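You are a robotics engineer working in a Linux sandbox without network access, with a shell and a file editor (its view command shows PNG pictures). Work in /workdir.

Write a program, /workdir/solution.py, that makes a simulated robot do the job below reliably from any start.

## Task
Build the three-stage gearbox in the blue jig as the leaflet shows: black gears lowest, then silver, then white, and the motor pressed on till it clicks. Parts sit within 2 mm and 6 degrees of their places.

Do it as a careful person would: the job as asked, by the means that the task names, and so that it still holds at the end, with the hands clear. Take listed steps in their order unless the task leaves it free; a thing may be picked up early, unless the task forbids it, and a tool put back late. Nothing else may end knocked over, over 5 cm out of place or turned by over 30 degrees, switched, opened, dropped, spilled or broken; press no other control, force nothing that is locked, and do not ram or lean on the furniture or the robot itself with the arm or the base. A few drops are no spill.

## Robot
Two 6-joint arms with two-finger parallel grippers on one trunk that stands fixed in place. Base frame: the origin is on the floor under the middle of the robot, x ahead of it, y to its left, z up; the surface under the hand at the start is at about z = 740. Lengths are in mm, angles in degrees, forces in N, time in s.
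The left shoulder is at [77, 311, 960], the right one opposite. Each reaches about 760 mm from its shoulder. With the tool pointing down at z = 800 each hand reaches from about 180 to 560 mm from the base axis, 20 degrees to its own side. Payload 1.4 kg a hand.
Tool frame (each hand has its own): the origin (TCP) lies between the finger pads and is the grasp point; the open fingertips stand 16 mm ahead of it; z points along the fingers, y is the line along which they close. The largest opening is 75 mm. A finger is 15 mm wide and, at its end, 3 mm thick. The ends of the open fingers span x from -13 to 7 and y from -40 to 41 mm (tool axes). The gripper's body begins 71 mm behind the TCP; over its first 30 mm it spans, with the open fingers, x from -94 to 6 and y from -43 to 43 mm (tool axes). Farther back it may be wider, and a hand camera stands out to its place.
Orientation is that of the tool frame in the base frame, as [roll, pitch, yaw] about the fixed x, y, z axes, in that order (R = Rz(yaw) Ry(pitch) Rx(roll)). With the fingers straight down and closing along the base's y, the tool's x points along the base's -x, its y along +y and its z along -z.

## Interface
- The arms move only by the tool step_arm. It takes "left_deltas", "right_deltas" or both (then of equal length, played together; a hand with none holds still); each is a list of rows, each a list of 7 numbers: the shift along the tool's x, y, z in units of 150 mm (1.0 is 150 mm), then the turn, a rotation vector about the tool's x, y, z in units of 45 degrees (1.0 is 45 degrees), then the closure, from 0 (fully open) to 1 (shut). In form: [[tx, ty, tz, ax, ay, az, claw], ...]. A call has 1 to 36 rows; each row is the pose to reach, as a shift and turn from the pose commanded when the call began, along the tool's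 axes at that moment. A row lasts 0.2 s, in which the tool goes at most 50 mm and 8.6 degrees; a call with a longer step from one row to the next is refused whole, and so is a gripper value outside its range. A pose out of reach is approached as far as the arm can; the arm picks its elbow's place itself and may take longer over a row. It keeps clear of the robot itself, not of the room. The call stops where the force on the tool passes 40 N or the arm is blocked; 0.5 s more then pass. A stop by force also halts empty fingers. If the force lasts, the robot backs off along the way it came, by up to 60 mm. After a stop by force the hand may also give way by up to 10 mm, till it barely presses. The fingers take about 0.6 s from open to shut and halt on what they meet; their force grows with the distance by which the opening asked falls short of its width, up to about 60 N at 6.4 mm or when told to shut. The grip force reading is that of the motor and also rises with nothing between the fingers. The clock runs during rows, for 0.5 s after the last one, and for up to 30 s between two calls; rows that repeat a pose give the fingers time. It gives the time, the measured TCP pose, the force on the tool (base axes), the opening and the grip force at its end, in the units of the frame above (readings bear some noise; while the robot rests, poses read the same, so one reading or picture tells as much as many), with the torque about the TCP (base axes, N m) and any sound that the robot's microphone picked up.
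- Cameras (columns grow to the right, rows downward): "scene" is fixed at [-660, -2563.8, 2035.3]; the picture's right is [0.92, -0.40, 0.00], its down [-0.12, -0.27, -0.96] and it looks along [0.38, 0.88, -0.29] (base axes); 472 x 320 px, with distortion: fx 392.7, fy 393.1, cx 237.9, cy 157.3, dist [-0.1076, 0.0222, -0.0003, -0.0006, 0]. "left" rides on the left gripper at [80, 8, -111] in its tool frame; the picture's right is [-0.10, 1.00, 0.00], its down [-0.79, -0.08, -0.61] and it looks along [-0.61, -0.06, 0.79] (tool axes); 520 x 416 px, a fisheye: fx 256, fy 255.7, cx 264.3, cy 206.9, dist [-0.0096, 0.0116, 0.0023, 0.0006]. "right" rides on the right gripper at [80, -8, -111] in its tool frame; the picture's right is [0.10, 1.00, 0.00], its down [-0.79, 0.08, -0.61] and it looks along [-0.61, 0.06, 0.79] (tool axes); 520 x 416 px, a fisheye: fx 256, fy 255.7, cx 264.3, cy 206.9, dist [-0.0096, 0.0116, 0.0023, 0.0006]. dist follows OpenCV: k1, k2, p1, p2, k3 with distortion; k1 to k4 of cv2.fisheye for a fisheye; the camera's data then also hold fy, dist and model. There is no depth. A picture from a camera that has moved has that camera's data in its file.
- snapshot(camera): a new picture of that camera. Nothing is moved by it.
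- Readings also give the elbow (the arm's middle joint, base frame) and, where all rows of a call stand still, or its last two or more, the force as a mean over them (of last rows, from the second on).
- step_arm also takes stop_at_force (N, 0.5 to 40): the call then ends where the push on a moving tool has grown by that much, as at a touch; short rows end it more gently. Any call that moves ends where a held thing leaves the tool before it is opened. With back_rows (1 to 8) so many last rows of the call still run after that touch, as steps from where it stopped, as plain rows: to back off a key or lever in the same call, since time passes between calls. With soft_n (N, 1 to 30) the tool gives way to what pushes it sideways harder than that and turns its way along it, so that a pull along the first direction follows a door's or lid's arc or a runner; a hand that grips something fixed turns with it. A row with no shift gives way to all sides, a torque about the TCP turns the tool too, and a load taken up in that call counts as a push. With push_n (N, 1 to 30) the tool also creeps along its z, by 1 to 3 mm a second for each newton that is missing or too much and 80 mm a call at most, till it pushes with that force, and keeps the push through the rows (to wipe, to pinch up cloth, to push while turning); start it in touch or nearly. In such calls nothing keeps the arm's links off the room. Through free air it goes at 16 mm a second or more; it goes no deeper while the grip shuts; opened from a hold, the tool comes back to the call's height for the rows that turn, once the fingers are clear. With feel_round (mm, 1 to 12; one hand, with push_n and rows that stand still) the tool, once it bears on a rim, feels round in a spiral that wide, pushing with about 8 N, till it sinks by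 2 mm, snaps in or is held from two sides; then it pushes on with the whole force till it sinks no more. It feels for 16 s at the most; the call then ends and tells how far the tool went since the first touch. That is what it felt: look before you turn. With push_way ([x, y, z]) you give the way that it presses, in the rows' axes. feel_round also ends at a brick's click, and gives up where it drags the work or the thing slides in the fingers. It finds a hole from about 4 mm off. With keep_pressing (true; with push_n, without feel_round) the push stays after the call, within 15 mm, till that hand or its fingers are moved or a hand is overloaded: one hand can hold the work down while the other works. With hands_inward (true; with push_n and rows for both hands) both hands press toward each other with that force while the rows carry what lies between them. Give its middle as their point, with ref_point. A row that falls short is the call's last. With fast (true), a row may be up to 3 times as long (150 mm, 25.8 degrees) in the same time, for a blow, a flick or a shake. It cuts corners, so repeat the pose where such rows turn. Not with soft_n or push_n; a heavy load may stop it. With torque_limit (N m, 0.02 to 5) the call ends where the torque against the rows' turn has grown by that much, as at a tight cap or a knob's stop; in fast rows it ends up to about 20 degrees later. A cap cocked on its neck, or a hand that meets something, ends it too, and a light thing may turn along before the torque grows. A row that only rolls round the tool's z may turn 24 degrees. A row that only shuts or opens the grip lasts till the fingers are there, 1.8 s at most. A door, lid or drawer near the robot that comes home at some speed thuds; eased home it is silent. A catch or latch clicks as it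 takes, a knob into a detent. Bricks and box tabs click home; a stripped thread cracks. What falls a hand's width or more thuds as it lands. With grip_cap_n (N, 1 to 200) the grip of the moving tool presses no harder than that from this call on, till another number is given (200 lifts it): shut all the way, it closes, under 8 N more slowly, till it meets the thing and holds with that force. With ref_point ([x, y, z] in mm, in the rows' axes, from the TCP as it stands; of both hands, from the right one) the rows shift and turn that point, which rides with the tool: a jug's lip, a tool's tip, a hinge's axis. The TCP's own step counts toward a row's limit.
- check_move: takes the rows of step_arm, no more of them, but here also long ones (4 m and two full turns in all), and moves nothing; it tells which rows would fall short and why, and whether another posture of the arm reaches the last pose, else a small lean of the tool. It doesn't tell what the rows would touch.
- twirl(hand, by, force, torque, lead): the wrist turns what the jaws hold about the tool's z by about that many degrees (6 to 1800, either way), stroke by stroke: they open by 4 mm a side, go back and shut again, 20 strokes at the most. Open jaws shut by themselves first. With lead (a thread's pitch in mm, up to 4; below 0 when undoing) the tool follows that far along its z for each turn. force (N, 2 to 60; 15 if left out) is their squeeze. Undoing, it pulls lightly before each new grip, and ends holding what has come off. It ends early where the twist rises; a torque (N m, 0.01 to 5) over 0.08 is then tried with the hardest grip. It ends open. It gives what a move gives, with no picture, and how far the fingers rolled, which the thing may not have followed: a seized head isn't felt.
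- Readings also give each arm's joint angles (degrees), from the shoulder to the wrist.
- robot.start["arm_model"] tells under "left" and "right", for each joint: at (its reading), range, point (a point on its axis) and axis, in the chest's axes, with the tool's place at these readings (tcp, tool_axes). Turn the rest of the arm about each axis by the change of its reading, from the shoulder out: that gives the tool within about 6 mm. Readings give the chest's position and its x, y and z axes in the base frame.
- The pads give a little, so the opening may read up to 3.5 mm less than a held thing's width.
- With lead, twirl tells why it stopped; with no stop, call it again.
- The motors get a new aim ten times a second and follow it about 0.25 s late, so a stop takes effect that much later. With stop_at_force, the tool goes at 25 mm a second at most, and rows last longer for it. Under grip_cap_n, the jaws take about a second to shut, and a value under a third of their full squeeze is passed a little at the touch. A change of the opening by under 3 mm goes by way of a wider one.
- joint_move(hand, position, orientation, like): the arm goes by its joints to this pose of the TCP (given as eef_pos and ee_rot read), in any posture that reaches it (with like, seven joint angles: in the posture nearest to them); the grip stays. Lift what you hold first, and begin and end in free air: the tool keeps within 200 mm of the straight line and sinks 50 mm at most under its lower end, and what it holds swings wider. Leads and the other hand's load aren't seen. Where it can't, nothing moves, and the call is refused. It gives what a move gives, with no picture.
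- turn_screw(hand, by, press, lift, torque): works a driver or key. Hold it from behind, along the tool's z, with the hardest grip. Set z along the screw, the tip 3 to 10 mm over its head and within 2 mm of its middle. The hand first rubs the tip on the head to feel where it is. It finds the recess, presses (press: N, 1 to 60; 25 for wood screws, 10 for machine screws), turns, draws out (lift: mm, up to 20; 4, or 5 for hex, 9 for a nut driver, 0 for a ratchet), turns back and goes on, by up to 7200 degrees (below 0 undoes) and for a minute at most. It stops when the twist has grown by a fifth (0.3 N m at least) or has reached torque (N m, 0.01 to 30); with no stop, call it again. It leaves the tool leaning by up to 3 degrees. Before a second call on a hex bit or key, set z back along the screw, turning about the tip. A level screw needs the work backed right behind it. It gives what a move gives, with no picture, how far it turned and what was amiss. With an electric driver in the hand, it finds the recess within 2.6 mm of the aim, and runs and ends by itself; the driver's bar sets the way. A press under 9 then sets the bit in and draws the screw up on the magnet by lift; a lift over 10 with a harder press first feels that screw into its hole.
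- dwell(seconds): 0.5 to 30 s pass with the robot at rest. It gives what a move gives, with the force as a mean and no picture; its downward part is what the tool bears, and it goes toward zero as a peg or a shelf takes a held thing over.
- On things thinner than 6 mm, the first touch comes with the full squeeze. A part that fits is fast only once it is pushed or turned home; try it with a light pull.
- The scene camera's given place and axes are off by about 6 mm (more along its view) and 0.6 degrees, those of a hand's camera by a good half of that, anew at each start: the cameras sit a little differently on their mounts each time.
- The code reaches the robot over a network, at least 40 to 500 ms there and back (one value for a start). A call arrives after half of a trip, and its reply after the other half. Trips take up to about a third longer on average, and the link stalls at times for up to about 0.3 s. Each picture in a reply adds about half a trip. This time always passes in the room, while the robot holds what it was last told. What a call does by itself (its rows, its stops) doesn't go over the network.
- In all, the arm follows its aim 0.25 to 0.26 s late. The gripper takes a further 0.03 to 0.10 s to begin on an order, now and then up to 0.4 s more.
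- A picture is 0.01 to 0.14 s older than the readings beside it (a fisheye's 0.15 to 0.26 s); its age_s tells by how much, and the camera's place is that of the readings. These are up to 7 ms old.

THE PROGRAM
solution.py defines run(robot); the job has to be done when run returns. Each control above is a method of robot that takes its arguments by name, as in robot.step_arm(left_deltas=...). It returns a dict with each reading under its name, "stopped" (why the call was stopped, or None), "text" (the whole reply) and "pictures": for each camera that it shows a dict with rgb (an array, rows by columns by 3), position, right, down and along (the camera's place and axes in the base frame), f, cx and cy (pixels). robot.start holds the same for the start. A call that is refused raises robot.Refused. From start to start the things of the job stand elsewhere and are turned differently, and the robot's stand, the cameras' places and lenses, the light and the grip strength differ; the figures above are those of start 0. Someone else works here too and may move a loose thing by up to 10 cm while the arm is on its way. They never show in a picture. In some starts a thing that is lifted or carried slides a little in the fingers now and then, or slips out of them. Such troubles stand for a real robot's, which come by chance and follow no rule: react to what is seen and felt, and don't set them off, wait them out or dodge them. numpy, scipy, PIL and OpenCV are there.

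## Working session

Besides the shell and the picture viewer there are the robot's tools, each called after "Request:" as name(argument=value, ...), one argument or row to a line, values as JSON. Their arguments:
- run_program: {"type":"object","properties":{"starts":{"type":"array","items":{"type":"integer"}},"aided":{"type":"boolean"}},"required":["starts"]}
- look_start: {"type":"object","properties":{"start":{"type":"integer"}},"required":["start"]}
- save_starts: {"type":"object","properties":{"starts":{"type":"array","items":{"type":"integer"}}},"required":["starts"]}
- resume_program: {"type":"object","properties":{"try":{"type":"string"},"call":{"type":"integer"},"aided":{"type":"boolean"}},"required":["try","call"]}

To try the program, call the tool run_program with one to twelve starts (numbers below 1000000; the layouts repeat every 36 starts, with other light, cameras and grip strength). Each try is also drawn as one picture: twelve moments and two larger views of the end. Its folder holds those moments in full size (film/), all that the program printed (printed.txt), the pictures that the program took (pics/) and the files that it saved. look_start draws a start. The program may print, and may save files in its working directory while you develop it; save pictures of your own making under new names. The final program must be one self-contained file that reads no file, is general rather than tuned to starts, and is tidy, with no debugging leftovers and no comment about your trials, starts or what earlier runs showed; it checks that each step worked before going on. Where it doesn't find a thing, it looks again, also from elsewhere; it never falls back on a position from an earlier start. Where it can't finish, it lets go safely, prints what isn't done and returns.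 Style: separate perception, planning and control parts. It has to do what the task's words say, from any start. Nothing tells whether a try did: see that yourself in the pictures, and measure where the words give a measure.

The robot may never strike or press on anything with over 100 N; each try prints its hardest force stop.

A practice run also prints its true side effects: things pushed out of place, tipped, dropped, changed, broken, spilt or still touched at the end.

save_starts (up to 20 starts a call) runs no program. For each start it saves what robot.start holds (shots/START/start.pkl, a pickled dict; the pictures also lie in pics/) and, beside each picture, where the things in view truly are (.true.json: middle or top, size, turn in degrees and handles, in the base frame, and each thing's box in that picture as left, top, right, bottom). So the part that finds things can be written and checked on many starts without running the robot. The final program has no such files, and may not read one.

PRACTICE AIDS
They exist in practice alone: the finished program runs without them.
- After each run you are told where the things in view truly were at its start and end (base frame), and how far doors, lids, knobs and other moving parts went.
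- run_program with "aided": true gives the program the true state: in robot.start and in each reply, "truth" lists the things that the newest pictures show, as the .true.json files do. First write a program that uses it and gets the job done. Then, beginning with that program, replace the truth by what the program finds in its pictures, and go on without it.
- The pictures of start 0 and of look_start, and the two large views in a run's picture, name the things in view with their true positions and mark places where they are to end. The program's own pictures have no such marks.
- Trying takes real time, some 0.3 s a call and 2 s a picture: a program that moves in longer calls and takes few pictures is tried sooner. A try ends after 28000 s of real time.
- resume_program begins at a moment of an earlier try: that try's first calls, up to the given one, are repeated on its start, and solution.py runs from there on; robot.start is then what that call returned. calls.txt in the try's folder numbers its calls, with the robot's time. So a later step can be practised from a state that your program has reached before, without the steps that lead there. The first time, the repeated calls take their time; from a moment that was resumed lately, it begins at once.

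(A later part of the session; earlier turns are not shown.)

```bash
cd /workdir; cat src/00_head.py src/10_solids.py src/11_things.py
```

```text
"""Builds the three-stage planetary gearbox in its jig.

The file has five parts:
  models      the shapes of the things and the kinematics of the arms,
  perception  finds things in the hand cameras' pictures and calibrates the arms on them,
  planning    chooses grasps, views and paths that are in reach and clear of everything,
  control     drives the soft arms against their joint friction,
  the job     takes the leaflet's steps in turn and checks each one.

Lengths are in mm and angles in degrees. A pose is a 4x4 matrix; a twist is a shift and a
rotation vector, six numbers. Joint angles are those of class Chain.
"""
import copy
import functools
import itertools
from dataclasses import dataclass, replace

import cv2
import numpy as np

TABLE = 740.0
RAD = np.pi / 180


class Setback(Exception):
    """A step did not go as planned and has to be tried again."""


def shift(x=0.0, y=0.0, z=0.0):
    """Pose(s) that only translate."""
    offset = np.stack(np.broadcast_arrays(x, y, z), -1)
    pose = np.zeros(offset.shape[:-1] + (4, 4)) + np.eye(4)
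    pose[..., :3, 3] = offset
    return pose


def turn(axis, degrees):
    """Pose(s) that only rotate, about 'x', 'y' or 'z'."""
    angle = np.asarray(degrees, float) * RAD
    i, j = {'x': (1, 2), 'y': (2, 0), 'z': (0, 1)}[axis]
    pose = np.zeros(angle.shape + (4, 4)) + np.eye(4)
    pose[..., i, i] = pose[..., j, j] = np.cos(angle)
    pose[..., j, i] = np.sin(angle)
    pose[..., i, j] = -np.sin(angle)
    return pose


def inverse(pose):
    return np.linalg.inv(pose)


def apply(pose, points):
    """Points moved by a pose."""
    return np.asarray(points, float) @ pose[:3, :3].T + pose[:3, 3]


def nudged(pose, twist):
    """The pose shifted by a twist and turned by it about its own origin."""
    out = pose.copy()
    out[:3, :3] = cv2.Rodrigues(np.asarray(twist[3:], float) * RAD)[0] @ pose[:3, :3]
    out[:3, 3] += twist[:3]
    return out


def difference(pose, origin):
    """The twist that nudges origin into pose."""
    rotation = pose[:3, :3] @ origin[:3, :3].T
    skew = (rotation - rotation.T)[[2, 0, 1], [1, 2, 0]] / 2
    cosine = (np.trace(rotation) - 1) / 2
    vector = skew if cosine > 0.9999 else cv2.Rodrigues(rotation)[0].ravel()
    return np.r_[pose[:3, 3] - origin[:3, 3], vector / RAD]


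def carried(lever):
    """The matrix that restates a twist about a point that lies at lever from its origin."""
    matrix = np.eye(6)
    matrix[:3, 3:] = np.cross(np.eye(3), lever).T * RAD
    return matrix


def turned(pose):
    """The matrix that restates a twist given in a pose's axes in the axes around it."""
    return np.kron(np.eye(2), pose[:3, :3])


def wrap(degrees, period=360.0):
    return (degrees + period / 2) % period - period / 2


def length(vectors):
    return np.sqrt(np.einsum('...i,...i', vectors, vectors))


def heading(vector):
    return np.arctan2(vector[..., 1], vector[..., 0]) / RAD


def tilt_of(pose):
    """How far the z axis leans from the vertical."""
    return np.arccos(np.clip(pose[..., 2, 2], -1, 1)) / RAD


# ================================================================ models

def clip_rays(planes, eye, rays):
    """Where rays from the eye enter and leave the convex body normal . point <= offset."""
    along = planes[:, :3] @ rays.T
    along[abs(along) < 1e-9] = 1e-9
    at = (planes[:, 3] - planes[:, :3] @ eye)[:, None] / along
    return np.where(along < 0, at, 0).max(0), np.where(along > 0, at, np.inf).min(0)


def box_planes(low, high):
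    return np.c_[np.vstack([-np.eye(3), np.eye(3)]), np.r_[-np.asarray(low), high]]


@dataclass
class Tube:
    """An upright hollow cylinder. Its faint edges, named as in outline(), are not looked for."""
    material: str
    inner: float
    outer: float
    bottom: float
    top: float
    x: float = 0.0
    y: float = 0.0
    faint: tuple = ()

    def cast(self, eye, rays, shrink=0.0):
        """How far along each ray it is met; infinite for a miss."""
        origin = eye[:2] - (self.x, self.y)
        a, b = rays[:, 0] ** 2 + rays[:, 1] ** 2 + 1e-12, rays[:, :2] @ origin

        def crossings(radius):
            root = np.sqrt(np.maximum(b * b - a * (origin @ origin - radius ** 2), 0))
            return (-b - root) / a, (-b + root) / a

        rise = np.where(abs(rays[:, 2]) < 1e-9, 1e-9, rays[:, 2])
        low, high = (self.bottom + shrink - eye[2]) / rise, (self.top - shrink - eye[2]) / rise
        enter, leave = crossings(self.outer - shrink)
        enter = np.maximum(np.maximum(enter, np.minimum(low, high)), 0)
        leave = np.minimum(leave, np.maximum(low, high))
        if self.inner:
            first, last = crossings(self.inner + shrink)
            enter = np.where((enter > first) & (enter < last), last, enter)
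        return np.where(enter < leave, enter, np.inf)

    def distance(self, points):
        radius = np.hypot(points[..., 0] - self.x, points[..., 1] - self.y)
        side = np.maximum(radius - self.outer, self.inner - radius if self.inner else -np.inf)
        end = np.maximum(points[..., 2] - self.top, self.bottom - points[..., 2])
        return np.hypot(np.maximum(side, 0), np.maximum(end, 0)) + np.minimum(np.maximum(side, end), 0)

    def rims(self):
        """Points round both of its ends."""
        circle = turn('z', np.linspace(0, 360, 4 + int(self.outer), endpoint=False))[:, :3, 0] * self.outer
        return np.vstack([circle + (self.x, self.y, z) for z in (self.bottom, self.top)])

    def outline(self, eye, step):
        """Points on the rims and flanks, their tangents, and the points moved off the end faces."""
        for name, radius, z, beyond in (('top', self.outer, self.top, .3), ('foot', self.outer, self.bottom, -.3),
                                        ('mouth', self.inner, self.top, .3), ('floor', self.inner, self.bottom, -.3)):
            if radius and name not in self.faint:
                angle = np.linspace(0, 2 * np.pi, max(8, int(2 * np.pi * radius / step)), endpoint=False)
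                c, s = np.cos(angle), np.sin(angle)
                points = np.c_[self.x + radius * c, self.y + radius * s, np.full(len(c), z)]
                yield points, np.c_[-s, c, 0 * c], points + (0, 0, -beyond)
        away = np.hypot(eye[0] - self.x, eye[1] - self.y)
        z = np.arange(self.bottom + step / 2, self.top - step / 4, step)
        if away > self.outer and 'flank' not in self.faint:
            for side in (-1, 1):
                angle = np.arctan2(eye[1] - self.y, eye[0] - self.x) + side * np.arccos(self.outer / away)
                points = np.c_[0 * z + self.x + self.outer * np.cos(angle), 0 * z + self.y + self.outer * np.sin(angle), z]
                yield points, np.c_[0 * z, 0 * z, 0 * z + 1], points


@dataclass
class Box:
    """An upright block, with the methods of Tube."""
    material: str
    half_x: float
    half_y: float
    bottom: float
    top: float
    x: float = 0.0
    y: float = 0.0
    faint: tuple = ()

    def corners(self):
        return (np.array([self.x - self.half_x, self.y - self.half_y, self.bottom]),
                np.array([self.x + self.half_x, self.y + self.half_y, self.top]))

    def cast(self, eye, rays, shrink=0.0):
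        low, high = self.corners()
        enter, leave = clip_rays(box_planes(low + shrink, high - shrink), eye, rays)
        return np.where(enter < leave, enter, np.inf)

    def distance(self, points):
        low, high = self.corners()
        out = np.maximum(low - points, points - high)
        return length(np.maximum(out, 0)) + np.minimum(out.max(-1), 0)

    def rims(self):
        low, high = self.corners()
        return np.array(list(itertools.product(*np.linspace(low[:2], high[:2], 5).T, (self.bottom, self.top))))

    def outline(self, eye, step):
        low, high = self.corners()
        for name, z, beyond in (('top', self.top, .3), ('foot', self.bottom, -.3)):
            for axis, side in itertools.product((0, 1), (low, high)):
                if name not in self.faint:
                    along = np.arange(low[axis] + 4, high[axis] - 4, 1.5 * step)
                    points = np.tile([*side[:2], z], (len(along), 1))
                    points[:, axis] = along
                    yield points, np.tile(np.eye(3)[axis], (len(along), 1)), points + (0, 0, -beyond)


class Solid:
    """A rigid shape made of tubes and boxes, standing on z = 0."""

    def __init__(self, *pieces):
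        self.pieces = pieces
        self.rims = np.vstack([p.rims() for p in pieces])
        self.height, self.radius = self.rims[:, 2].max(), length(self.rims[:, :2]).max()
        self.middle = np.array([0, 0, self.height / 2])
        self.extent = np.hypot(self.radius, self.height / 2)

    def cast(self, eye, rays, shrink=0.0):
        """How far along each ray the shape is met, and on which piece."""
        hits = np.array([p.cast(eye, rays, shrink) for p in self.pieces])
        return hits.min(0), hits.argmin(0)

    def distance(self, points):
        return np.min([p.distance(points) for p in self.pieces], 0)

    def outline(self, eye, step):
        """Points and tangents of the edges that are seen from the eye."""
        points, tangents, probes = map(np.vstack, zip(*(e for p in self.pieces for e in p.outline(eye, step))))
        seen = (self.distance(probes) > -0.1) & (self.cast(eye, points - eye, 0.12)[0] > 1)
        return points[seen], tangents[seen]


EAR, PIN_CIRCLE, PIN_LENGTH, DOWEL_LENGTH = 34.0, 16.0, 9.5, 5.5
PIN_ANGLES = (0.0, 120.0, 240.0)
ALL_FAINT = ('top', 'foot', 'mouth', 'floor', 'flank')


def ears(material, bottom, top, dowel='steel', faint=()):
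    """The two ears of a housing part, along x, with their dowels."""
    pieces = [Tube(material, 0, 6.1, bottom, top, x, faint=faint) for x in (-EAR, EAR)]
    return pieces + [Tube(dowel, 0, 2, top, top + DOWEL_LENGTH, x, faint=ALL_FAINT) for x in (-EAR, EAR) if dowel]


def pinned_disc(top):
    """The disc of the spindle or a carrier, with its three pins."""
    pins = [Tube('steel', 0, 1.8, top, top + PIN_LENGTH - 1, *turn('z', a)[:2, 0] * PIN_CIRCLE, faint=('foot',))
            for a in PIN_ANGLES]
    return [Tube('steel', 0, 21.4, top - 4.5, top, faint=('foot', 'flank')), *pins]


@dataclass(eq=False)
class Kind:
    """A sort of thing.

    Its shape repeats every period degrees about its axis (0: it is round). It is gripped where
    it is width wide, with the fingertips down to grip_height, give or take grip_slack. Besides
    upright, it can rest at the given tilts.
    """
    name: str
    shape: Solid
    period: float
    count: int = 1
    width: float = 0.0
    grip_height: float = 0.0
    grip_slack: float = 0.0
    mass: float = 0.0
    tilts: tuple = ()

    def yaws(self, step):
        return np.arange(0, self.period or 1, step)


def ring(colour, inner, outer, height, dowel, mass):
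    shape = Solid(Tube(colour, inner, outer, 0, height), *ears(colour, 0, height, dowel))
    return Kind(f'{colour} ring', shape, 180, 1, 58, 4.5, 3, mass)


JIG = Kind('jig', Solid(Tube('blue', 21.25, 28.7, 8.1, 46.7, faint=('floor',)), *ears('blue', 8.1, 46.7),
                        Box('grey', 62.3, 48.5, 0, 8.1, faint=('foot',))), 180)
KIT_PLATE = Kind('kit plate', Solid(
    Box('cream', 137.5, 101.2, 0, 6, faint=('foot',)),
    Tube('white', 5.4, 11, 6, 35.6, -87, 48.6, ('foot', 'floor', 'flank')),
    Tube('white', 8.9, 17.3, 6, 14, 61, -50.8, ('foot', 'floor', 'flank')),
    Tube('white', 16, 20, 6, 11, -61, -51.5, ALL_FAINT),
    *[Tube('white', 8, 12, 6, 9, x, 48, ALL_FAINT) for x in (0, 87)],
    *[Tube('steel', 0, 5, 6, 7.5, x, y, ALL_FAINT) for x in (-131.5, 131.5) for y in (-95.3, 95.3)]), 360)
TRAY = Kind('tray', Solid(Box('blue', 100, 80, 0, 4, faint=ALL_FAINT),
                          *[Box('blue', 1.5, 80, 4, 12, x, 0, ('foot',)) for x in (-98.5, 98.5)],
                          *[Box('blue', 100, 1.5, 4, 12, 0, y, ('foot',)) for y in (-78.5, 78.5)]), 180)
LEAFLET = Kind('leaflet', Solid(*[Box('paper', 96 - 9 * k, 212, 0, 34 * k + 34, 9 * k, 0, ALL_FAINT) for k in range(8)]), 360)

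STAND = Kind('robot stand', Solid(Box('dark', 168, 450, 0, 862)), 360)

COVER = Kind('cover', Solid(Tube('silver', 13, 28.8, 25.5, 33.5, faint=('foot', 'floor', 'flank')),
                            Tube('silver', 13, 18, 16, 25.5, faint=ALL_FAINT),
                            Tube('silver', 6, 14.8, 0, 25.5, faint=('top', 'mouth', 'floor')),
                            *ears('silver', 25.5, 33.5, faint=('foot', 'flank'))), 180, 1, 58, 26, 2.2, 0.08, (15, 62))
BEARING = Kind('bearing', Solid(Tube('silver', 10.15, 12.6, 7.2, 8, faint=('foot', 'mouth', 'floor', 'flank')),
                                Tube('red', 6.9, 10.15, 7.2, 8, faint=('foot', 'floor', 'flank')),
                                Tube('silver', 4.95, 6.9, 7.2, 8, faint=('top', 'foot', 'floor', 'flank')),
                                Tube('mirror', 4.95, 12.6, 0, 7.2, faint=ALL_FAINT)), 0, 1, 26, 3.6, 1.2, 0.02)
SPINDLE = Kind('spindle', Solid(*pinned_disc(50.5), Tube('mirror', 0, 4.9, 0, 46, faint=('top', 'foot'))),
               120, 1, 43, 41, 2.3, 0.09, (70,))
CARRIER = Kind('carrier', Solid(*pinned_disc(14.2), Tube('mirror', 0, 7.8, 0, 9.7, faint=ALL_FAINT)),
               120, 2, 43, 6.3, 1.7, 0.075, (31,))
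MOTOR = Kind('motor', Solid(Tube('dark', 0, 28.9, 10, 15, faint=('foot', 'flank')),
                            Tube('olive', 0, 18.4, 15, 53, faint=('top', 'foot')),
                            Tube('steel', 0, 18.2, 53, 63, faint=('top', 'foot')),
                            Tube('dark', 0, 18.2, 63, 72.6, faint=('foot',)),
                            Tube('steel', 0, 6, 72.6, 75.7, faint=('foot', 'flank')),
                            Tube('mirror', 0, 7.8, 0, 10, faint=ALL_FAINT),
                            *ears('dark', 10, 15, None, ('foot', 'flank'))), 180, 1, 38, 28, 4, 0.23, (25, 100))
PLANET = Kind('planet', Solid(Tube('gear', 2.5, 8.4, 0, 9.4, faint=('floor',))), 0, 9, 15, 1.5, 2.5, 0.01)
RINGS = [ring('black', 23.1, 28.7, 17.3, 'steel', 0.14), ring('silver', 23.35, 29, 14.8, 'steel', 0.12),
         ring('white', 23.25, 28.9, 15.3, 'white', 0.02)]
LARGE_PARTS, SMALL_PARTS = [COVER, SPINDLE, CARRIER, MOTOR, *RINGS], [BEARING, PLANET]
PARTS = LARGE_PARTS + SMALL_PARTS


@dataclass(eq=False)
class Thing:
    """Something on the bench or in a hand. Its place is in the base frame, or in the tool
    frame of the arm whose Sensor is its holder. Its shade is its log brightness."""
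    kind: Kind
    place: np.ndarray
    holder: object = None
    shade: float = 0.0
    inspected: bool = False
    fitted: bool = False

    @property
    def pose(self):
        return self.holder.present_tool() @ self.place if self.holder else self.place

    def middle(self):
        return apply(self.pose, self.kind.shape.middle)

    def correct(self, twist):
        self.place = nudged(self.place, twist)

    def terms(self, point):
        """Its twist about a point with the errors that the Belief holds, as (member, Jacobian) pairs."""
        own, holder = carried(point - self.pose[:3, 3]), self.holder
        if not holder:
            return [(self, own)]
        return [(self, own @ turned(holder.present_tool())), (holder, holder.tool_jacobian(holder.q, holder.play, point))]


class Gripper:
    """The shape of a hand in its tool frame."""
    TIP, WIDEST = 16.0, 75.0
    CORNER = np.array([5.5, 0, TIP])

    @classmethod
    def hides(cls, eye, rays, opening, margin=1.5):
        """How far along each ray from the hand's own camera the hand is met; infinite for a miss."""
        bodies = [box_planes((-97, -85, -200), (7, 85, -68))]
        for side in (-1, 1):
            bodies.append(np.array([[1, 0, 0, 7], [0, 0, 1, cls.TIP], [-.64, 0, .77, 14.2], [0, 0, -1, 70],
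                                    [0, -side, 0, -opening / 2], [0, .93 * side, .37, .93 * (opening / 2 + 2) + 5.9]]))
        hits = [clip_rays(planes + (0, 0, 0, margin), eye, rays) for planes in bodies]
        return np.min([np.where(enter < leave, enter, np.inf) for enter, leave in hits], 0)


class Fingertips:
    """The outline of the ends of the wide open fingers, as their own camera sees them."""
    radius, middle = Gripper.WIDEST / 2, Gripper.CORNER

    def outline(self, eye, step):
        lines = [((0, 3.3, -2), (0, .18, -1), 11), ((-11, 0, -.8), (-.36, 0, -.4), 11), ((0, 1, 0), (0, .2, 0), 6)]
        points = np.vstack([np.add(start, np.outer(np.arange(count), way)) for start, way, count in lines])
        points += Gripper.CORNER + (0, self.radius, 0)
        tangents = np.vstack([np.tile(way, (count, 1)) for _, way, count in lines])
        return np.vstack([points, points * (1, -1, 1)]), np.vstack([tangents, tangents * (1, -1, 1)])
```

```bash
cd /workdir; cat src/12_chain.py src/20_picture.py src/21_belief.py src/22_edges.py
```

```text
class Chain:
    """One arm's kinematics, from the robot's own description of it.

    The six angles are the swing, the upper arm's lean from the vertical, the bend of the elbow,
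    the wrist's pitch and yaw, and the tool's roll; they mean the same for both arms.
    """
    JOINTS = [0, 1, 3, 4, 5, 6]
    AXES = 'zyyyxz'

    def __init__(self, model, chest):
        points = np.array(model['point'])[self.JOINTS] + chest
        axes = np.array(model['axis'])[self.JOINTS]
        tool = shift(*(model['tcp'] + chest))
        tool[:3, :3] = np.array(model['tool_axes']).T
        wrist = points[5] + tool[:3, 2] * ((points[4] - points[5]) @ tool[:3, 2])
        self.base = np.r_[points[0, :2], points[1, 2]]
        self.shoulder = length(points[1] - self.base)
        self.upper, self.fore = length(points[2:4] - points[1:3])
        self.link = length(np.cross(wrist - points[3], axes[3]))
        self.offset = tool[:3, :3].T @ (tool[:3, 3] - wrist)
        self.links = [shift(*self.base), shift(x=self.shoulder), shift(z=self.upper),
                      shift(z=self.fore), shift(z=self.link), np.eye(4)]
        angles = self.solve(tool)
        self.sign = np.sign((self.axes(angles)[0] * axes).sum(1))
        self.zero = np.array(model['at'])[self.JOINTS] - self.sign * angles
        ends = self.sign * (np.array(model['range'])[self.JOINTS].T - self.zero)
        self.low, self.high = ends.min(0), ends.max(0)

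    def angles(self, reading):
        return self.sign * (np.array(reading)[self.JOINTS] - self.zero)

    def frames(self, q):
        """The poses of the six links and of the tool, for one or many sets of angles."""
        out = [np.eye(4)]
        for j, (link, axis) in enumerate(zip(self.links, self.AXES)):
            out.append(out[-1] @ link @ turn(axis, np.asarray(q)[..., j]))
        return out[1:] + [out[-1] @ shift(*self.offset)]

    def tool(self, q):
        return self.frames(q)[-1]

    def axes(self, q):
        """The direction of each joint's axis, and a point on it."""
        frames = self.frames(q)[:6]
        return (np.array([f[:3, 'xyz'.index(a)] for f, a in zip(frames, self.AXES)]),
                np.array([f[:3, 3] for f in frames]))

    def jacobian(self, q, point):
        """The twist about a point for one degree of each joint."""
        axes, origins = self.axes(q)
        return np.vstack([np.cross(axes, point - origins).T * RAD, axes.T])

    def solve(self, tool):
        """The angles for tool pose(s), elbow up. Out of reach the elbow's bend is negative."""
        wrist = tool[..., :3, 3] - tool[..., :3, :3] @ self.offset - self.base
        swing = heading(wrist)
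        local = turn('z', -swing)[..., :3, :3] @ tool[..., :3, :3]
        pitch = np.arctan2(local[..., 0, 2], local[..., 2, 2]) % (2 * np.pi)
        out = length(wrist[..., :2]) - self.shoulder - self.link * np.sin(pitch)
        up = wrist[..., 2] - self.link * np.cos(pitch)
        cosine = (out ** 2 + up ** 2 - self.upper ** 2 - self.fore ** 2) / (2 * self.upper * self.fore)
        bend = np.arccos(np.clip(cosine, -1, 1))
        lean = np.arctan2(out, up) - np.arctan2(self.fore * np.sin(bend), self.upper + self.fore * np.cos(bend))
        yaw = -np.arcsin(np.clip(local[..., 1, 2], -1, 1))
        roll = np.arctan2(local[..., 1, 0], local[..., 1, 1])
        bend_or_lack = bend - np.sqrt(2 * np.maximum(cosine - 1, 0))
        return np.stack([swing * RAD, lean, bend_or_lack, pitch - lean - bend, yaw, roll], -1) / RAD

    def margin(self, q):
        """How far the angles are from the nearest limit, a straight elbow counted as one."""
        return np.minimum(np.minimum(q - self.low, self.high - q).min(-1), q[..., 2] - 4)


# ================================================================ perception

class Picture:
    """A picture of a hand camera, with the state of its arm."""

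    def __init__(self, data, sensor, opening):
        self.rgb = data['rgb']
        self.focal = np.array([data['f'], data['fy']])
        self.centre = np.array([data['cx'], data['cy']])
        self.lens = np.r_[np.array(data['dist'])[3::-1], 1]
        self.sensor, self.q, self.play, self.opening = sensor, sensor.q, sensor.play, opening
        red, green, blue = cv2.split(np.float32(self.rgb))
        self.contrast = np.dstack([green - (red + blue) / 2, 0.6 * (blue - red), 0.117 * (red + green + blue)])
        self.place()

    @staticmethod
    def stated_pose(data):
        pose = shift(*data['position'])
        u, _, v = np.linalg.svd(np.array([data['right'], data['down'], data['along']]).T)
        pose[:3, :3] = u @ v
        return pose

    def place(self):
        """Takes the camera's pose from the arm's present calibration."""
        self.tool = self.sensor.tool(self.q, self.play)
        self.pose = self.tool @ self.sensor.true_mount()
        self.eye = self.pose[:3, 3]

    def project(self, points):
        local = (points - self.eye) @ self.pose[:3, :3]
        radius = length(local[..., :2]) + 1e-9
        angle = np.arctan2(radius, local[..., 2])
        return self.centre + self.focal * local[..., :2] * (angle * np.polyval(self.lens, angle ** 2) / radius)[..., None]

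    def rays(self, pixels):
        flat = (pixels - self.centre) / self.focal
        angle = radius = length(flat) + 1e-9
        for _ in range(4):
            angle = radius / np.polyval(self.lens, angle ** 2)
        return np.concatenate([flat * (np.sin(angle) / radius)[..., None], np.cos(angle)[..., None]], -1) @ self.pose[:3, :3].T

    def at_height(self, pixels, z):
        """The points at a height that the pixels show."""
        rays = self.rays(pixels)
        return self.eye + rays * ((z - self.eye[2]) / np.minimum(rays[..., 2], -1e-3))[..., None]

    def shows(self, points, margin=1.5):
        """Whether points lie in the picture and are not hidden by the hand."""
        pixels = self.project(points)
        inside = ((pixels > 3) & (pixels < np.array(self.rgb.shape[1::-1]) - 4)).all(1) & (length(pixels - self.centre) < 270)
        to_tool = inverse(self.tool)
        eye = apply(to_tool, self.eye)
        return inside & (Gripper.hides(eye, apply(to_tool, points) - eye, self.opening, margin) > 1)

    def cast(self, thing, rays, shrink=0.0):
        """How far along each ray a thing is met, and on which of its pieces."""
        return thing.kind.shape.cast(apply(inverse(thing.pose), self.eye), rays @ thing.pose[:3, :3], shrink)

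    def pixel_size(self, point):
        return length(point - self.eye) / self.focal[0]


class Belief:
    """A Kalman filter over the errors of the arms' calibrations and of the things' poses.

    Each member owns a block of the state and takes up its corrections through correct().
    """

    def __init__(self):
        self.blocks = {}
        self.covariance = np.zeros((0, 0))

    def reset(self, member, covariance):
        """Starts a member's block anew, unrelated to all others."""
        if member not in self.blocks:
            self.blocks[member] = len(self.covariance) + np.arange(len(covariance))
            self.covariance = np.pad(self.covariance, (0, len(covariance)))
        block = self.blocks[member]
        self.covariance[block] = self.covariance[:, block] = 0
        self.covariance[np.ix_(block, block)] = covariance

    def drop(self, member):
        block = self.blocks.pop(member)
        self.covariance = np.delete(np.delete(self.covariance, block, 0), block, 1)
        self.blocks = {other: rows - len(block) * (rows[0] > block[0]) for other, rows in self.blocks.items()}

    def derive(self, member, rows, noise):
        """Replaces a member's block by a linear function of the state, plus noise."""
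        block, shared = self.blocks[member], rows @ self.covariance
        self.covariance[block], self.covariance[:, block] = shared, shared.T
        self.covariance[np.ix_(block, block)] = shared @ rows.T + noise

    def fade(self, member, part, keep, variance):
        """Lets a part of a block decay toward its resting variance."""
        block = self.blocks[member][part]
        self.covariance[block] *= keep[:, None]
        self.covariance[:, block] *= keep
        self.covariance[block, block] += (1 - keep ** 2) * variance

    def rows(self, *terms):
        """A measurement's Jacobian, from (member, Jacobian on its block) pairs."""
        rows = np.zeros((len(terms[0][1]), len(self.covariance)))
        for member, jacobian in terms:
            rows[:, self.blocks[member]] += jacobian
        return rows

    def spread(self, rows):
        return rows @ self.covariance @ rows.T

    def update(self, rows, residual, noise):
        shared = self.covariance @ rows.T
        gain = np.linalg.solve(rows @ shared + noise, shared.T).T
        self.covariance -= gain @ shared.T
        self.covariance = (self.covariance + self.covariance.T) / 2
        correction = gain @ residual
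        for member, block in self.blocks.items():
            member.correct(correction[block])


class Sensor:
    """Where an arm's tool and camera truly are, given the angles that its motors read.

    A joint's true angle differs by an offset, a gain, its sag under the hand's weight, the play
    of its gears and a small drift that changes as the arm moves. The arm's foot and the
    camera's mount are a little out of place too. The errors nearly cancel in the position of
    the tool in the middle of the work space, where the arm was calibrated.
    """
    FOOT, MOUNT, JOINTS, PLAY, DRIFT = slice(0, 6), slice(6, 12), slice(12, 42), slice(30, 36), slice(36, 42)
    SPREAD = np.r_[[15] * 3, .3, .45, .01, 3, 2.5, 3.3, [.25] * 3, .35, .7, .5, 2.4, 1.5, 2.2, [.1] * 6,
                   .01, .1, .15, .35, .3, .3, [.04] * 6, .06, .05, .04, .08, .06, .1]
    HALF_PLAY = np.array([.17, .04, .02, .04, .06, .12])
    USUAL = np.r_[0, 0, 0, .15, -.9, np.zeros(8), .75, -.1, 1, np.zeros(9), .08, -.1, .35, .65, 0,
                  -HALF_PLAY, np.zeros(6)]
    MID_POSTURE = np.array([0, 30, 70, 60, 0, 0])
    HAND_WEIGHT_AT = (-44, 0, -130)

    def __init__(self, chain, q, mount, belief):
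        self.chain, self.mount, self.belief = chain, mount, belief
        self.values = self.USUAL.copy()
        self.mat_colour = 90 * np.array(MAT_COLOUR)
        self.q, self.play = q, np.zeros(6)
        belief.reset(self, np.diag(self.SPREAD ** 2))
        middle = shift(chain.base[0] + 320, chain.base[1], TABLE + 60) @ turn('y', 180)
        q = chain.solve(middle)
        belief.update(belief.rows((self, self.tool_jacobian(q, self.play, middle[:3, 3])[:3])),
                      (middle - self.tool(q, self.play))[:3, 3] + (0.3, 0.8, -1.5), np.diag([1.5, 2.5, 2.5]) ** 2)

    def correct(self, change):
        self.values += change

    def moved_to(self, q, play):
        travel = abs(q - self.q) + 3 * abs(play - self.play)
        keep = np.exp(-travel / 12 - length(travel) / 60)
        self.belief.fade(self, self.DRIFT, keep, self.SPREAD[self.DRIFT] ** 2)
        self.values[self.DRIFT] *= keep
        self.q, self.play = q, play

    def terms(self, q, play):
        """The change of each true angle with each of the joints' error values."""
        lever = -self.chain.jacobian(q, apply(self.chain.tool(q), self.HAND_WEIGHT_AT))[2] / RAD / 100
        return np.hstack([np.diag(t) for t in (np.ones(6), (q - self.MID_POSTURE) / 50, lever, play, np.ones(6))])

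    def foot(self):
        return nudged(shift(*self.chain.base), self.values[self.FOOT]) @ shift(*-self.chain.base)

    def true_mount(self):
        return nudged(self.mount, self.values[self.MOUNT])

    def true_angles(self, q, play=np.zeros(6)):
        return q + self.terms(q, play) @ self.values[self.JOINTS]

    def tool(self, q, play):
        return self.foot() @ self.chain.tool(self.true_angles(q, play))

    def present_tool(self):
        return self.tool(self.q, self.play)

    def solve(self, tool, play=np.zeros(6)):
        """The motor angles that bring the tool truly to a pose."""
        q = true = self.chain.solve(inverse(self.foot()) @ tool)
        for _ in range(2):
            q = true - self.terms(q, play) @ self.values[self.JOINTS]
        return q

    def tool_jacobian(self, q, play, point):
        """The tool's twist about a point with each error value."""
        terms, foot = self.terms(q, play), self.foot()
        joints = self.chain.jacobian(q + terms @ self.values[self.JOINTS], apply(inverse(foot), point))
        return np.hstack([carried(point - apply(foot, self.chain.base)), np.zeros((6, 6)), turned(foot) @ joints @ terms])

    def camera_jacobian(self, picture, point):
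        """The camera's twist about a point with each error value."""
        jacobian = self.tool_jacobian(picture.q, picture.play, point)
        jacobian[:, self.MOUNT] = carried(point - picture.eye) @ turned(picture.tool)
        return jacobian


EDGE_BIAS = 0.15


def visible_edges(picture, thing, others):
    """Points on a thing's edges that the picture shows: their pixels, their normals there, and
    how far each moves along its normal with a twist of the thing."""
    shape = thing.kind.shape
    step = max(1.8 * picture.pixel_size(thing.pose[:3, 3]), shape.radius / 40)
    points, tangents = shape.outline(apply(inverse(thing.pose), picture.eye), step)
    points, tangents = apply(thing.pose, points), tangents @ thing.pose[:3, :3].T
    seen = picture.shows(points)
    for other in others:
        seen &= picture.cast(other, points - picture.eye, 0.3)[0] > 1
    points, tangents = points[seen], tangents[seen]
    pixels = picture.project(points)
    slopes = picture.project(points[:, None] + 0.1 * np.eye(3)) - pixels[:, None]
    along = np.einsum('ni,nij->nj', tangents, slopes)
    normals = along[:, ::-1] * (1, -1) / (length(along)[:, None] + 1e-9)
    motion = np.einsum('nij,nj->ni', slopes, normals) * 10
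    return pixels, normals, np.c_[motion, np.cross(points - thing.pose[:3, 3], motion) * RAD]


def nearest_edges(picture, pixels, normals, spread):
    """The offset along each normal of the best edge within about spread pixels, and its strength."""
    offsets = np.arange(-2.5 * spread - 2, 2.5 * spread + 2.01, 0.5)
    line = pixels[:, None] + offsets[:, None] * normals[:, None]
    beside = normals[:, None, ::-1] * (1, -1)
    profile = sum(cv2.remap(picture.contrast, (line + k * beside).astype(np.float32), None, cv2.INTER_CUBIC,
                            borderMode=cv2.BORDER_REPLICATE) for k in (-1, 0, 1))
    slope = length(profile[:, 4:] - profile[:, :-4]) / 6
    before, middle, after = slope[:, :-2], slope[:, 1:-1], slope[:, 2:]
    score = middle * ((middle >= before) & (middle > after)) * np.exp(-0.5 * (offsets[3:-3] / spread) ** 2)
    best = np.arange(len(pixels)), score.argmax(1)
    fraction = (before[best] - after[best]) / (2 * (before[best] - 2 * middle[best] + after[best]) - 1e-9)
    return offsets[3:-3][best[1]] + 0.5 * np.clip(fraction, -1, 1), middle[best] * (score[best] > 0)


def coarse_twist(picture, thing, others, prior):
    """The likely twist that shifts the thing's outline onto the picture's strongest edges."""
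    middle = apply(thing.pose, thing.kind.shape.middle)
    slopes = (picture.project(middle + np.eye(3)) - picture.project(middle)).T @ carried(middle - thing.pose[:3, 3])[:3]
    spread = slopes @ prior @ slopes.T + np.eye(2)
    reach = int(min(3 * np.sqrt(spread.diagonal().max()), 40))
    pixels, normals, _ = visible_edges(picture, thing, others)
    if reach < 5 or len(pixels) < 8:
        return np.zeros(6)
    every = len(pixels) // 150 + 1
    pixels, normals = pixels[::every], normals[::every].astype(np.float32)
    shifts = np.mgrid[-reach:reach + 1, -reach:reach + 1].reshape(2, -1).T
    where = (pixels + shifts[:, None]).astype(np.float32)
    smooth = cv2.GaussianBlur(picture.contrast, (0, 0), 0.8)
    slope = sum(cv2.remap(cv2.Sobel(smooth, -1, 1 - k, k), where, None, cv2.INTER_NEAREST) * normals[:, k, None] for k in (0, 1))
    score = np.sqrt(np.minimum(length(slope), 100)).mean(1) * (1 - 0.012 * (shifts @ inverse(spread) * shifts).sum(1))
    return prior @ slopes.T @ inverse(spread) @ shifts[score.argmax()]


@dataclass
class Fit:
    """What a picture tells of a thing's twist, relative to the camera, from its expected pose."""
    pose: np.ndarray
    measured: np.ndarray = None
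    noise: np.ndarray = None
    support: float = 0.0
    count: int = 0
    surprise: float = np.inf

    @property
    def good(self):
        return self.support > 0.45 and self.surprise < 40


def fit_edges(picture, thing, prior, others=()):
    """Fits a thing's outline to a picture; prior is the covariance of its twist."""
    twist = coarse_twist(picture, thing, others, prior)
    prior_weight = inverse(prior)
    for spread in (3, 2, 1.5, 1.2, 1, 1):
        pixels, normals, jacobian = visible_edges(picture, Thing(thing.kind, nudged(thing.pose, twist)), others)
        if len(pixels) < 12:
            return Fit(thing.pose)
        spread = min(spread, 1 + 2 * np.sqrt((jacobian @ prior * jacobian).sum(1).mean()))
        offsets, strength = nearest_edges(picture, pixels, normals, spread)
        wanted = offsets + jacobian @ twist
        for _ in range(3):
            miss = wanted - jacobian @ twist
            weight = np.minimum(strength / 6, 1) / (1 + (miss / (0.45 * spread)) ** 2) / 0.6 ** 2
            information, pull = jacobian.T * weight @ jacobian, jacobian.T * weight @ wanted
            twist = np.linalg.solve(information + prior_weight, pull)
    pose = nudged(thing.pose, twist)
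    ray = apply(pose, thing.kind.shape.middle) - picture.eye
    bias = np.diag([.12 ** 2] * 3 + [(8 / thing.kind.shape.radius) ** 2] * 3)
    bias[:3, :3] += np.outer(ray, ray) * (EDGE_BIAS / thing.kind.shape.radius) ** 2
    noise = inverse(information + 1e-5 * np.eye(6))
    measured = noise @ (pull + 1e-5 * twist)
    return Fit(pose, measured, noise + bias, np.mean((abs(miss) < 0.8) * np.minimum(strength / 3, 1)), len(pixels),
               measured @ np.linalg.solve(prior + noise + bias, measured))


def ear_yaw(picture, thing, others):
    """The turn about its axis that lays a housing part's ears on the picture's edges."""
    def support(yaw):
        pixels, normals, jacobian = visible_edges(picture, Thing(thing.kind, thing.pose @ turn('z', yaw)), others)
        ear = abs(jacobian[:, 3:] @ thing.pose[:3, 2]) > 1e-3
        if not ear.any():
            return 0
        offsets, strength = nearest_edges(picture, pixels[ear], normals[ear], 1.2)
        return np.sum(np.exp(-(offsets / 1.5) ** 2) * np.sqrt(np.minimum(strength / 8, 1)) - 0.4)

    return max(range(-90, 90, 3), key=support)


def pin_yaw(picture, disc):
    """The turn about its axis that lays a disc's three pins on the picture's small spots."""
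    level = np.log(picture.rgb.mean(2) + 15)
    size = int(3.2 / picture.pixel_size(disc.middle())) * 2 + 3
    spots = cv2.morphologyEx(level, cv2.MORPH_TOPHAT, cv2.getStructuringElement(cv2.MORPH_ELLIPSE, (size, size)))
    spots += cv2.morphologyEx(level, cv2.MORPH_BLACKHAT, cv2.getStructuringElement(cv2.MORPH_ELLIPSE, (size, size)))
    heights = disc.kind.shape.height - np.array([0, 1, 2, 4, 6])
    yaws = np.arange(-60, 300, 3)
    points = np.einsum('aij,hj->ahi', (disc.pose @ turn('z', yaws))[:, :3], np.array([(PIN_CIRCLE, 0, z, 1) for z in heights]))
    strength = cv2.remap(cv2.GaussianBlur(spots, (0, 0), 0.7), np.float32(picture.project(points)), None, cv2.INTER_LINEAR)
    return yaws[np.sqrt(strength).mean(1).reshape(3, -1).sum(0).argmax()]
```

```bash
cd /workdir; cat src/23_colours.py src/24_bench.py
```

```text
# Each material's log brightness, greenness and blueness, and their spreads, balanced on the mat.
COLOURS = {
    'mat': ((-.25, .58, -.23), (.3, .1, .05)),
    'blue': ((.15, .36, .57), (.4, .07, .1)),
    'grey': ((.3, .04, .07), (.25, .06, .05)),
    'cream': ((.87, -.03, -.08), (.13, .04, .03)),
    'paper': ((.75, 0, -.04), (.3, .05, .04)),
    'white': ((.72, 0, -.06), (.3, .06, .04)),
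    'silver': ((.22, .04, .01), (.3, .07, .04)),
    'steel': ((-.03, .03, .01), (.36, .07, .04)),
    'glare': ((.8, 0, 0), (.6, .08, .055)),
    'mirror': ((-.3, .25, -.1), (.5, .22, .1)),
    'dark': ((-.7, .04, .01), (.3, .07, .05)),
    'black': ((-1.25, .13, .01), (.4, .13, .08)),
    'black on blue': ((-1.2, .22, .3), (.35, .1, .15)),
    'olive': ((-.52, .06, -.1), (.38, .08, .08)),
    'red': ((-.1, -.45, -.02), (.3, .3, .05)),
}
LOOKS = {'gear': ('black', 'black on blue', 'dark', 'grey', 'silver', 'white'), 'steel': ('steel', 'glare'), 'silver': ('silver', 'glare')}
MAT_COLOUR = (.47, 1, .79)
FLOORS = ('mat', 'cream', 'blue', 'grey')
PLANET_SHADES = {'black': (-9, -0.2), 'silver': (-0.2, 0.8), 'white': (0.5, 9)}


class Sight:
    """A picture as colours: how well each material fits each pixel, and how well the things
    that are already known explain it."""
    FARTHEST, MOST_GAIN = 520, 3.0

    def __init__(self, picture):
        picture.place()
        self.picture, self.size = picture, picture.rgb.shape[:2]
        pixels = np.mgrid[:self.size[1], :self.size[0]].T.astype(np.float32)
        self.rays = np.float16(picture.rays(pixels))
        self.ground = picture.at_height(pixels[1::3, 1::3], TABLE)
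        away = length(self.ground - picture.eye)
        seen = picture.shows(self.ground.reshape(-1, 3), 3).reshape(away.shape)
        red, green, blue = cv2.split(np.float32(picture.rgb[1::3, 1::3]))
        self.mat = seen & (away < 650) & (green > 1.4 * red) & (green > 1.1 * blue)
        if self.mat.sum() > 300:
            picture.sensor.mat_colour = np.median(picture.rgb[1::3, 1::3][self.mat], 0)
        red, green, blue = cv2.split(picture.rgb * np.float32(MAT_COLOUR / picture.sensor.mat_colour))
        level = (red + green + blue) / 3
        colours = np.log(level + .08), (green - red) / (level + .12), (blue - green) / (level + .12)
        fits = {material: self.fit(colours, material) for material in COLOURS}
        fits.update({material: np.max([fits[look] for look in looks], 0) for material, looks in LOOKS.items()})
        self.explained = np.maximum(fits['mat'], np.max(list(fits.values()), 0) - self.MOST_GAIN)
        self.fits = {material: np.float16(fit) for material, fit in fits.items()}
        self.levels, self.blueness = np.float16(colours[0]), np.float16(colours[2])
        self.open = self.enlarged(seen & (away < self.FARTHEST), self.size)

    @staticmethod
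    def enlarged(mask, size):
        return cv2.resize(np.uint8(mask), size[::-1], interpolation=cv2.INTER_NEAREST) > 0

    @staticmethod
    def fit(colours, material):
        """The log likelihood of each pixel's colour, with heavy tails."""
        usual, spread = np.float32(COLOURS[material])
        distance = sum(((colour - mean) / sigma) ** 2 for colour, mean, sigma in zip(colours, usual, spread))
        return -3.5 * np.log1p(distance / 4) - np.log(spread).sum()

    def mat_points(self):
        """Points on the table where large stretches of mat are seen."""
        solid = cv2.erode(np.uint8(self.mat), np.ones((2, 2)))
        _, labels, stats, _ = cv2.connectedComponentsWithStats(solid)
        return self.ground[self.mat & (solid > 0) & (stats[labels, cv2.CC_STAT_AREA] > 300)][:, :2]

    def keep_within(self, table):
        """Leaves out what lies beyond the table."""
        self.open &= self.enlarged(table.margin(self.ground) > 3, self.size)

    def render(self, thing, margin=0):
        """The window of the picture round a thing, and a mask in it for each of its materials."""
        shape = thing.kind.shape
        pixels = self.picture.project(apply(thing.pose, shape.rims))
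        low, high = (np.clip(end, 0, self.size[::-1]).astype(int) for end in (pixels.min(0) - margin, pixels.max(0) + margin + 2))
        window = slice(low[1], high[1]), slice(low[0], high[0])
        step = int(np.sqrt(np.prod(high - low) / 6000)) + 1
        rays = np.float32(self.rays[window][step // 2::step, step // 2::step])
        if not rays.size:
            return window, {}
        distance, piece = self.picture.cast(thing, rays.reshape(-1, 3))
        materials = np.array([p.material for p in shape.pieces])
        masks = {m: (np.isfinite(distance) & (materials == m)[piece]).reshape(rays.shape[:2]) for m in set(materials)}
        return window, {m: np.float32(self.enlarged(mask, (high - low)[::-1])) for m, mask in masks.items()}

    def explain(self, thing):
        """Takes a thing as known."""
        window, masks = self.render(thing, 4)
        for material, mask in masks.items():
            near = cv2.dilate(mask, np.ones((7, 7))) > 0
            if thing.kind in PARTS or thing.kind is LEAFLET:
                self.open[window] &= ~near
            self.explained[window][near] = np.maximum(self.explained[window], self.fits[material][window])[near]

    def gain(self, material, window=np.s_[:, :]):
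        """How much better a material fits each pixel than what is known."""
        return np.maximum(self.fits[material][window] - self.explained[window], -self.MOST_GAIN) * self.open[window]

    def match(self, thing, slack):
        """The best gain of a thing's shape within slack pixels of where it is, the number of
        pixels that it covers, and the pixel of its middle there. Its blurred border counts little."""
        middle = self.picture.project(thing.middle())
        if length(thing.middle() - self.picture.eye) > self.FARTHEST + 50:
            return 0.0, 0.0, middle
        window, masks = self.render(thing)
        if not masks or not self.open[window].any():
            return 0.0, 0.0, middle
        core = cv2.blur(sum(masks.values()), (3, 3), borderType=cv2.BORDER_CONSTANT) ** 4
        masks = {material: mask * core for material, mask in masks.items()}
        wider = tuple(slice(max(w.start - slack, 0), min(w.stop + slack, n)) for w, n in zip(window, self.size))
        scores = sum(cv2.matchTemplate(self.gain(m, wider), mask, cv2.TM_CCORR) for m, mask in masks.items())
        row, column = np.unravel_index(scores.argmax(), scores.shape)
        moved = (wider[1].start + column - window[1].start, wider[0].start + row - window[0].start)
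        return scores.max(), (sum(masks.values()) * self.open[window]).sum(), middle + moved

    def shades(self, thing):
        """The shade of each of a thing's pixels. Below zero it is the log brightness of a dark pixel;
        above, it grows as a pixel is yellower, and brighter than the floor, which lies in the same light."""
        window, masks = self.render(thing, int(12 / self.picture.pixel_size(thing.middle())))
        inside = sum(masks.values(), np.zeros_like(self.open[window])) > 0
        floor = np.array([self.fits[material][window] for material in FLOORS])
        around = ~inside & (floor.max(0) > 2)
        usual = np.array([COLOURS[material][0][0] for material in FLOORS])[floor.argmax(0)]
        light = np.median((self.levels[window] - usual)[around]) if around.any() else 0
        levels = self.levels[window]
        whiteness = levels - np.clip(light, -0.7, 0.2) - 4 * np.clip(self.blueness[window], -0.1, 0.04)
        return np.where(levels < -0.25, levels, np.maximum(whiteness, 0))[inside & self.open[window]]

    def blobs(self, materials):
        """The unexplained patches of some materials: their middles, areas and spans, in pixels."""
        better = np.max([self.gain(material) for material in materials], 0) > 1
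        solid = cv2.morphologyEx(np.uint8(better), cv2.MORPH_OPEN, np.ones((3, 3)))
        _, _, stats, middles = cv2.connectedComponentsWithStats(cv2.dilate(solid, np.ones((3, 3))))
        return zip(middles[1:], stats[1:, cv2.CC_STAT_AREA], stats[1:, 2:4].max(1))


class Table:
    """The outline of the mat, as far as it has been seen."""

    def __init__(self):
        self.corners = np.zeros((0, 2))

    def widen(self, points):
        points = np.float32(np.vstack([self.corners, points]))
        if len(points):
            self.corners = cv2.approxPolyDP(cv2.convexHull(points), 2, True)[:, 0]

    def margin(self, points):
        """How far points lie within the outline."""
        sides = np.roll(self.corners, -1, 0) - self.corners
        margins = [(points[..., :2] - corner) @ (side[::-1] * (-1, 1) / length(side)) for corner, side in zip(self.corners, sides)]
        return np.min(margins + [np.full(points.shape[:-1], np.inf)], 0)


class Bench:
    """The things that are known, kept up to date together with the arms' calibrations. A mirage
    is a part that was seen from afar but is not there."""
    UPRIGHT, TILTED, ASKEW = np.array([[6, 6, .3, .3, .3, 12], [6, 6, 1, 3, 3, 15], [6, 6, 3, 10, 10, 15]])
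    LOOSE = np.array([2, 2, 3.5, 3, 3, 3])
    SLACK = np.diag([.2 ** 2] * 3 + [.05 ** 2] * 3)

    def __init__(self):
        self.belief = Belief()
        self.things, self.mirages = [], []
        self.table = Table()

    def add(self, thing, spread):
        self.things.append(thing)
        self.belief.reset(thing, np.diag(np.square(spread)))
        return thing

    def forget(self, thing):
        self.things.remove(thing)
        self.belief.drop(thing)

    def loosen(self, thing, spread):
        """Allows for a thing's having moved by about that twist."""
        self.belief.derive(thing, self.belief.rows((thing, np.eye(6))), np.diag(np.square(spread)))

    def lacks(self, kind):
        return sum(thing.kind is kind for thing in self.things) < kind.count

    def loose_parts(self):
        return [thing for thing in self.things if thing.kind in PARTS and not thing.fitted and not thing.holder]

    def around(self, thing, reach=70):
        return [other for other in self.things if other is not thing and
                length(other.middle() - thing.middle()) < other.kind.shape.extent + thing.kind.shape.extent + reach]

    def overlaps(self, thing):
        points = apply(thing.pose, np.vstack([thing.kind.shape.rims, thing.kind.shape.middle]))
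        return any(other.kind in PARTS + [JIG] and other.kind.shape.distance(apply(inverse(other.pose), points)).min() < -4
                   for other in self.around(thing, 0))

    def doubts(self, thing):
        return any(other.kind is thing.kind and length(other.middle() - thing.middle()) < 20 for other in self.mirages)

    def floor(self, point):
        """The height of the flat surface under a point."""
        heights = [TABLE]
        for thing in self.things:
            if thing.kind in (JIG, KIT_PLATE, TRAY):
                base = next(piece for piece in thing.kind.shape.pieces if isinstance(piece, Box))
                if base.distance(apply(inverse(thing.pose), point) * (1, 1, 0)) <= 0:
                    heights.append(TABLE + base.top)
        return max(heights)

    def seen_from(self, picture, thing):
        """The rows that give a thing's twist relative to a camera."""
        origin = thing.pose[:3, 3]
        return self.belief.rows(*thing.terms(origin), (picture.sensor, -picture.sensor.camera_jacobian(picture, origin)))

    def fit(self, picture, thing, spread=np.zeros(6)):
        """Fits a thing to a picture, allowing it a further spread, and learns nothing from it."""
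        picture.place()
        prior = self.belief.spread(self.seen_from(picture, thing)) + self.SLACK + np.diag(np.square(spread))
        return fit_edges(picture, thing, prior, self.around(thing))

    def misplacement(self, picture, thing):
        """Fits a thing to a picture loosely. Returns the fit, and how badly it agrees with the thing's pose."""
        fit = self.fit(picture, thing, self.LOOSE)
        if fit.support < 0.45:
            return fit, np.inf
        allowed = self.belief.spread(self.seen_from(picture, thing)) + self.SLACK + fit.noise
        return fit, fit.measured @ np.linalg.solve(allowed, fit.measured)

    def observe(self, picture, thing):
        """Fits a thing to a picture and, if it is there, learns from that."""
        fit = self.fit(picture, thing)
        if fit.good:
            self.belief.update(self.seen_from(picture, thing), fit.measured, fit.noise)
            picture.place()
        return fit.good

    def see_fingers(self, pictures):
        """Learns the camera's mount from the open fingers, which stand out in the median of many pictures."""
        picture, sensor = copy.copy(pictures[-1]), pictures[-1].sensor
        picture.contrast, picture.opening = np.median([other.contrast for other in pictures], 0), 10 * Gripper.WIDEST
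        picture.place()
        origin = picture.tool[:3, 3]
        jacobian = sensor.tool_jacobian(picture.q, picture.play, origin) - sensor.camera_jacobian(picture, origin)
        rows = self.belief.rows((sensor, jacobian))
        fit = fit_edges(picture, Thing(Kind('fingers', Fingertips(), 0), picture.tool), self.belief.spread(rows) + self.SLACK)
        if fit.good:
            self.belief.update(rows, fit.measured, fit.noise)

    def take(self, thing, sensor):
        """The fingers have closed on a thing: they centre it and square its axis to their pads."""
        tool, origin = sensor.present_tool(), thing.pose[:3, 3]
        rows = self.belief.rows(*thing.terms(origin), (sensor, -sensor.tool_jacobian(sensor.q, sensor.play, origin)))
        rows = turned(tool).T @ rows
        rows[[1, 3, 5]] = 0
        place = inverse(tool) @ thing.pose
        axis = place[:3, 2]
        place = nudged(place, np.r_[0, -place[1, 3], 0, np.cross(axis, axis * (1, 0, 1)) / RAD])
        thing.place, thing.holder, thing.fitted = place, sensor, False
        level = np.cross((0, 1, 0), tool[2, :3])
        noise = np.diag([.15, .15, .15, .5, 1, .5]) ** 2
        noise[:3, :3] += 2 ** 2 * np.outer(level, level)
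        noise[3:, 3:] += 4 ** 2 * np.outer(axis, axis)
        self.belief.derive(thing, rows, noise)

    def allow_slide(self, part, distance):
        """Allows for a held part's having slid up or down by about a distance, and swung about the pads."""
        up = part.holder.present_tool()[2, :3]
        noise = np.diag([.3, .05, .3, .15, 3, .15]) ** 2
        noise[:3, :3] += np.outer(up, up)
        self.belief.derive(part, self.belief.rows((part, np.eye(6))), noise * distance ** 2)

    def touch_floor(self, part, sensor):
        """The fingertips rest on the floor on which a part stands."""
        corner = apply(sensor.present_tool(), Gripper.CORNER)
        rows = self.belief.rows(*part.terms(part.pose[:3, 3]), (sensor, -sensor.tool_jacobian(sensor.q, sensor.play, corner)))
        self.belief.update(rows[2:3], np.clip([corner[2] - part.pose[2, 3]], -5, 5), np.eye(1) * 0.3 ** 2)

    def touch(self, part, base, height):
        """A held part has come to rest near a height, which rises and falls with that of its base."""
        origin = part.pose[:3, 3]
        rows = self.belief.rows(*part.terms(origin)) - self.belief.rows(*base.terms(origin))
        if abs(height - origin[2]) < 3:
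            self.belief.update(rows[2:3], np.array([height - origin[2]]), np.eye(1) * 0.6 ** 2)

    def put(self, thing, base, offset, spread):
        """A thing lies at an offset from another one, give or take the spread."""
        thing.place, thing.holder, thing.fitted = base.pose @ offset, None, True
        self.belief.derive(thing, self.belief.rows(*base.terms(thing.place[:3, 3])), np.diag(np.square(spread)))
```

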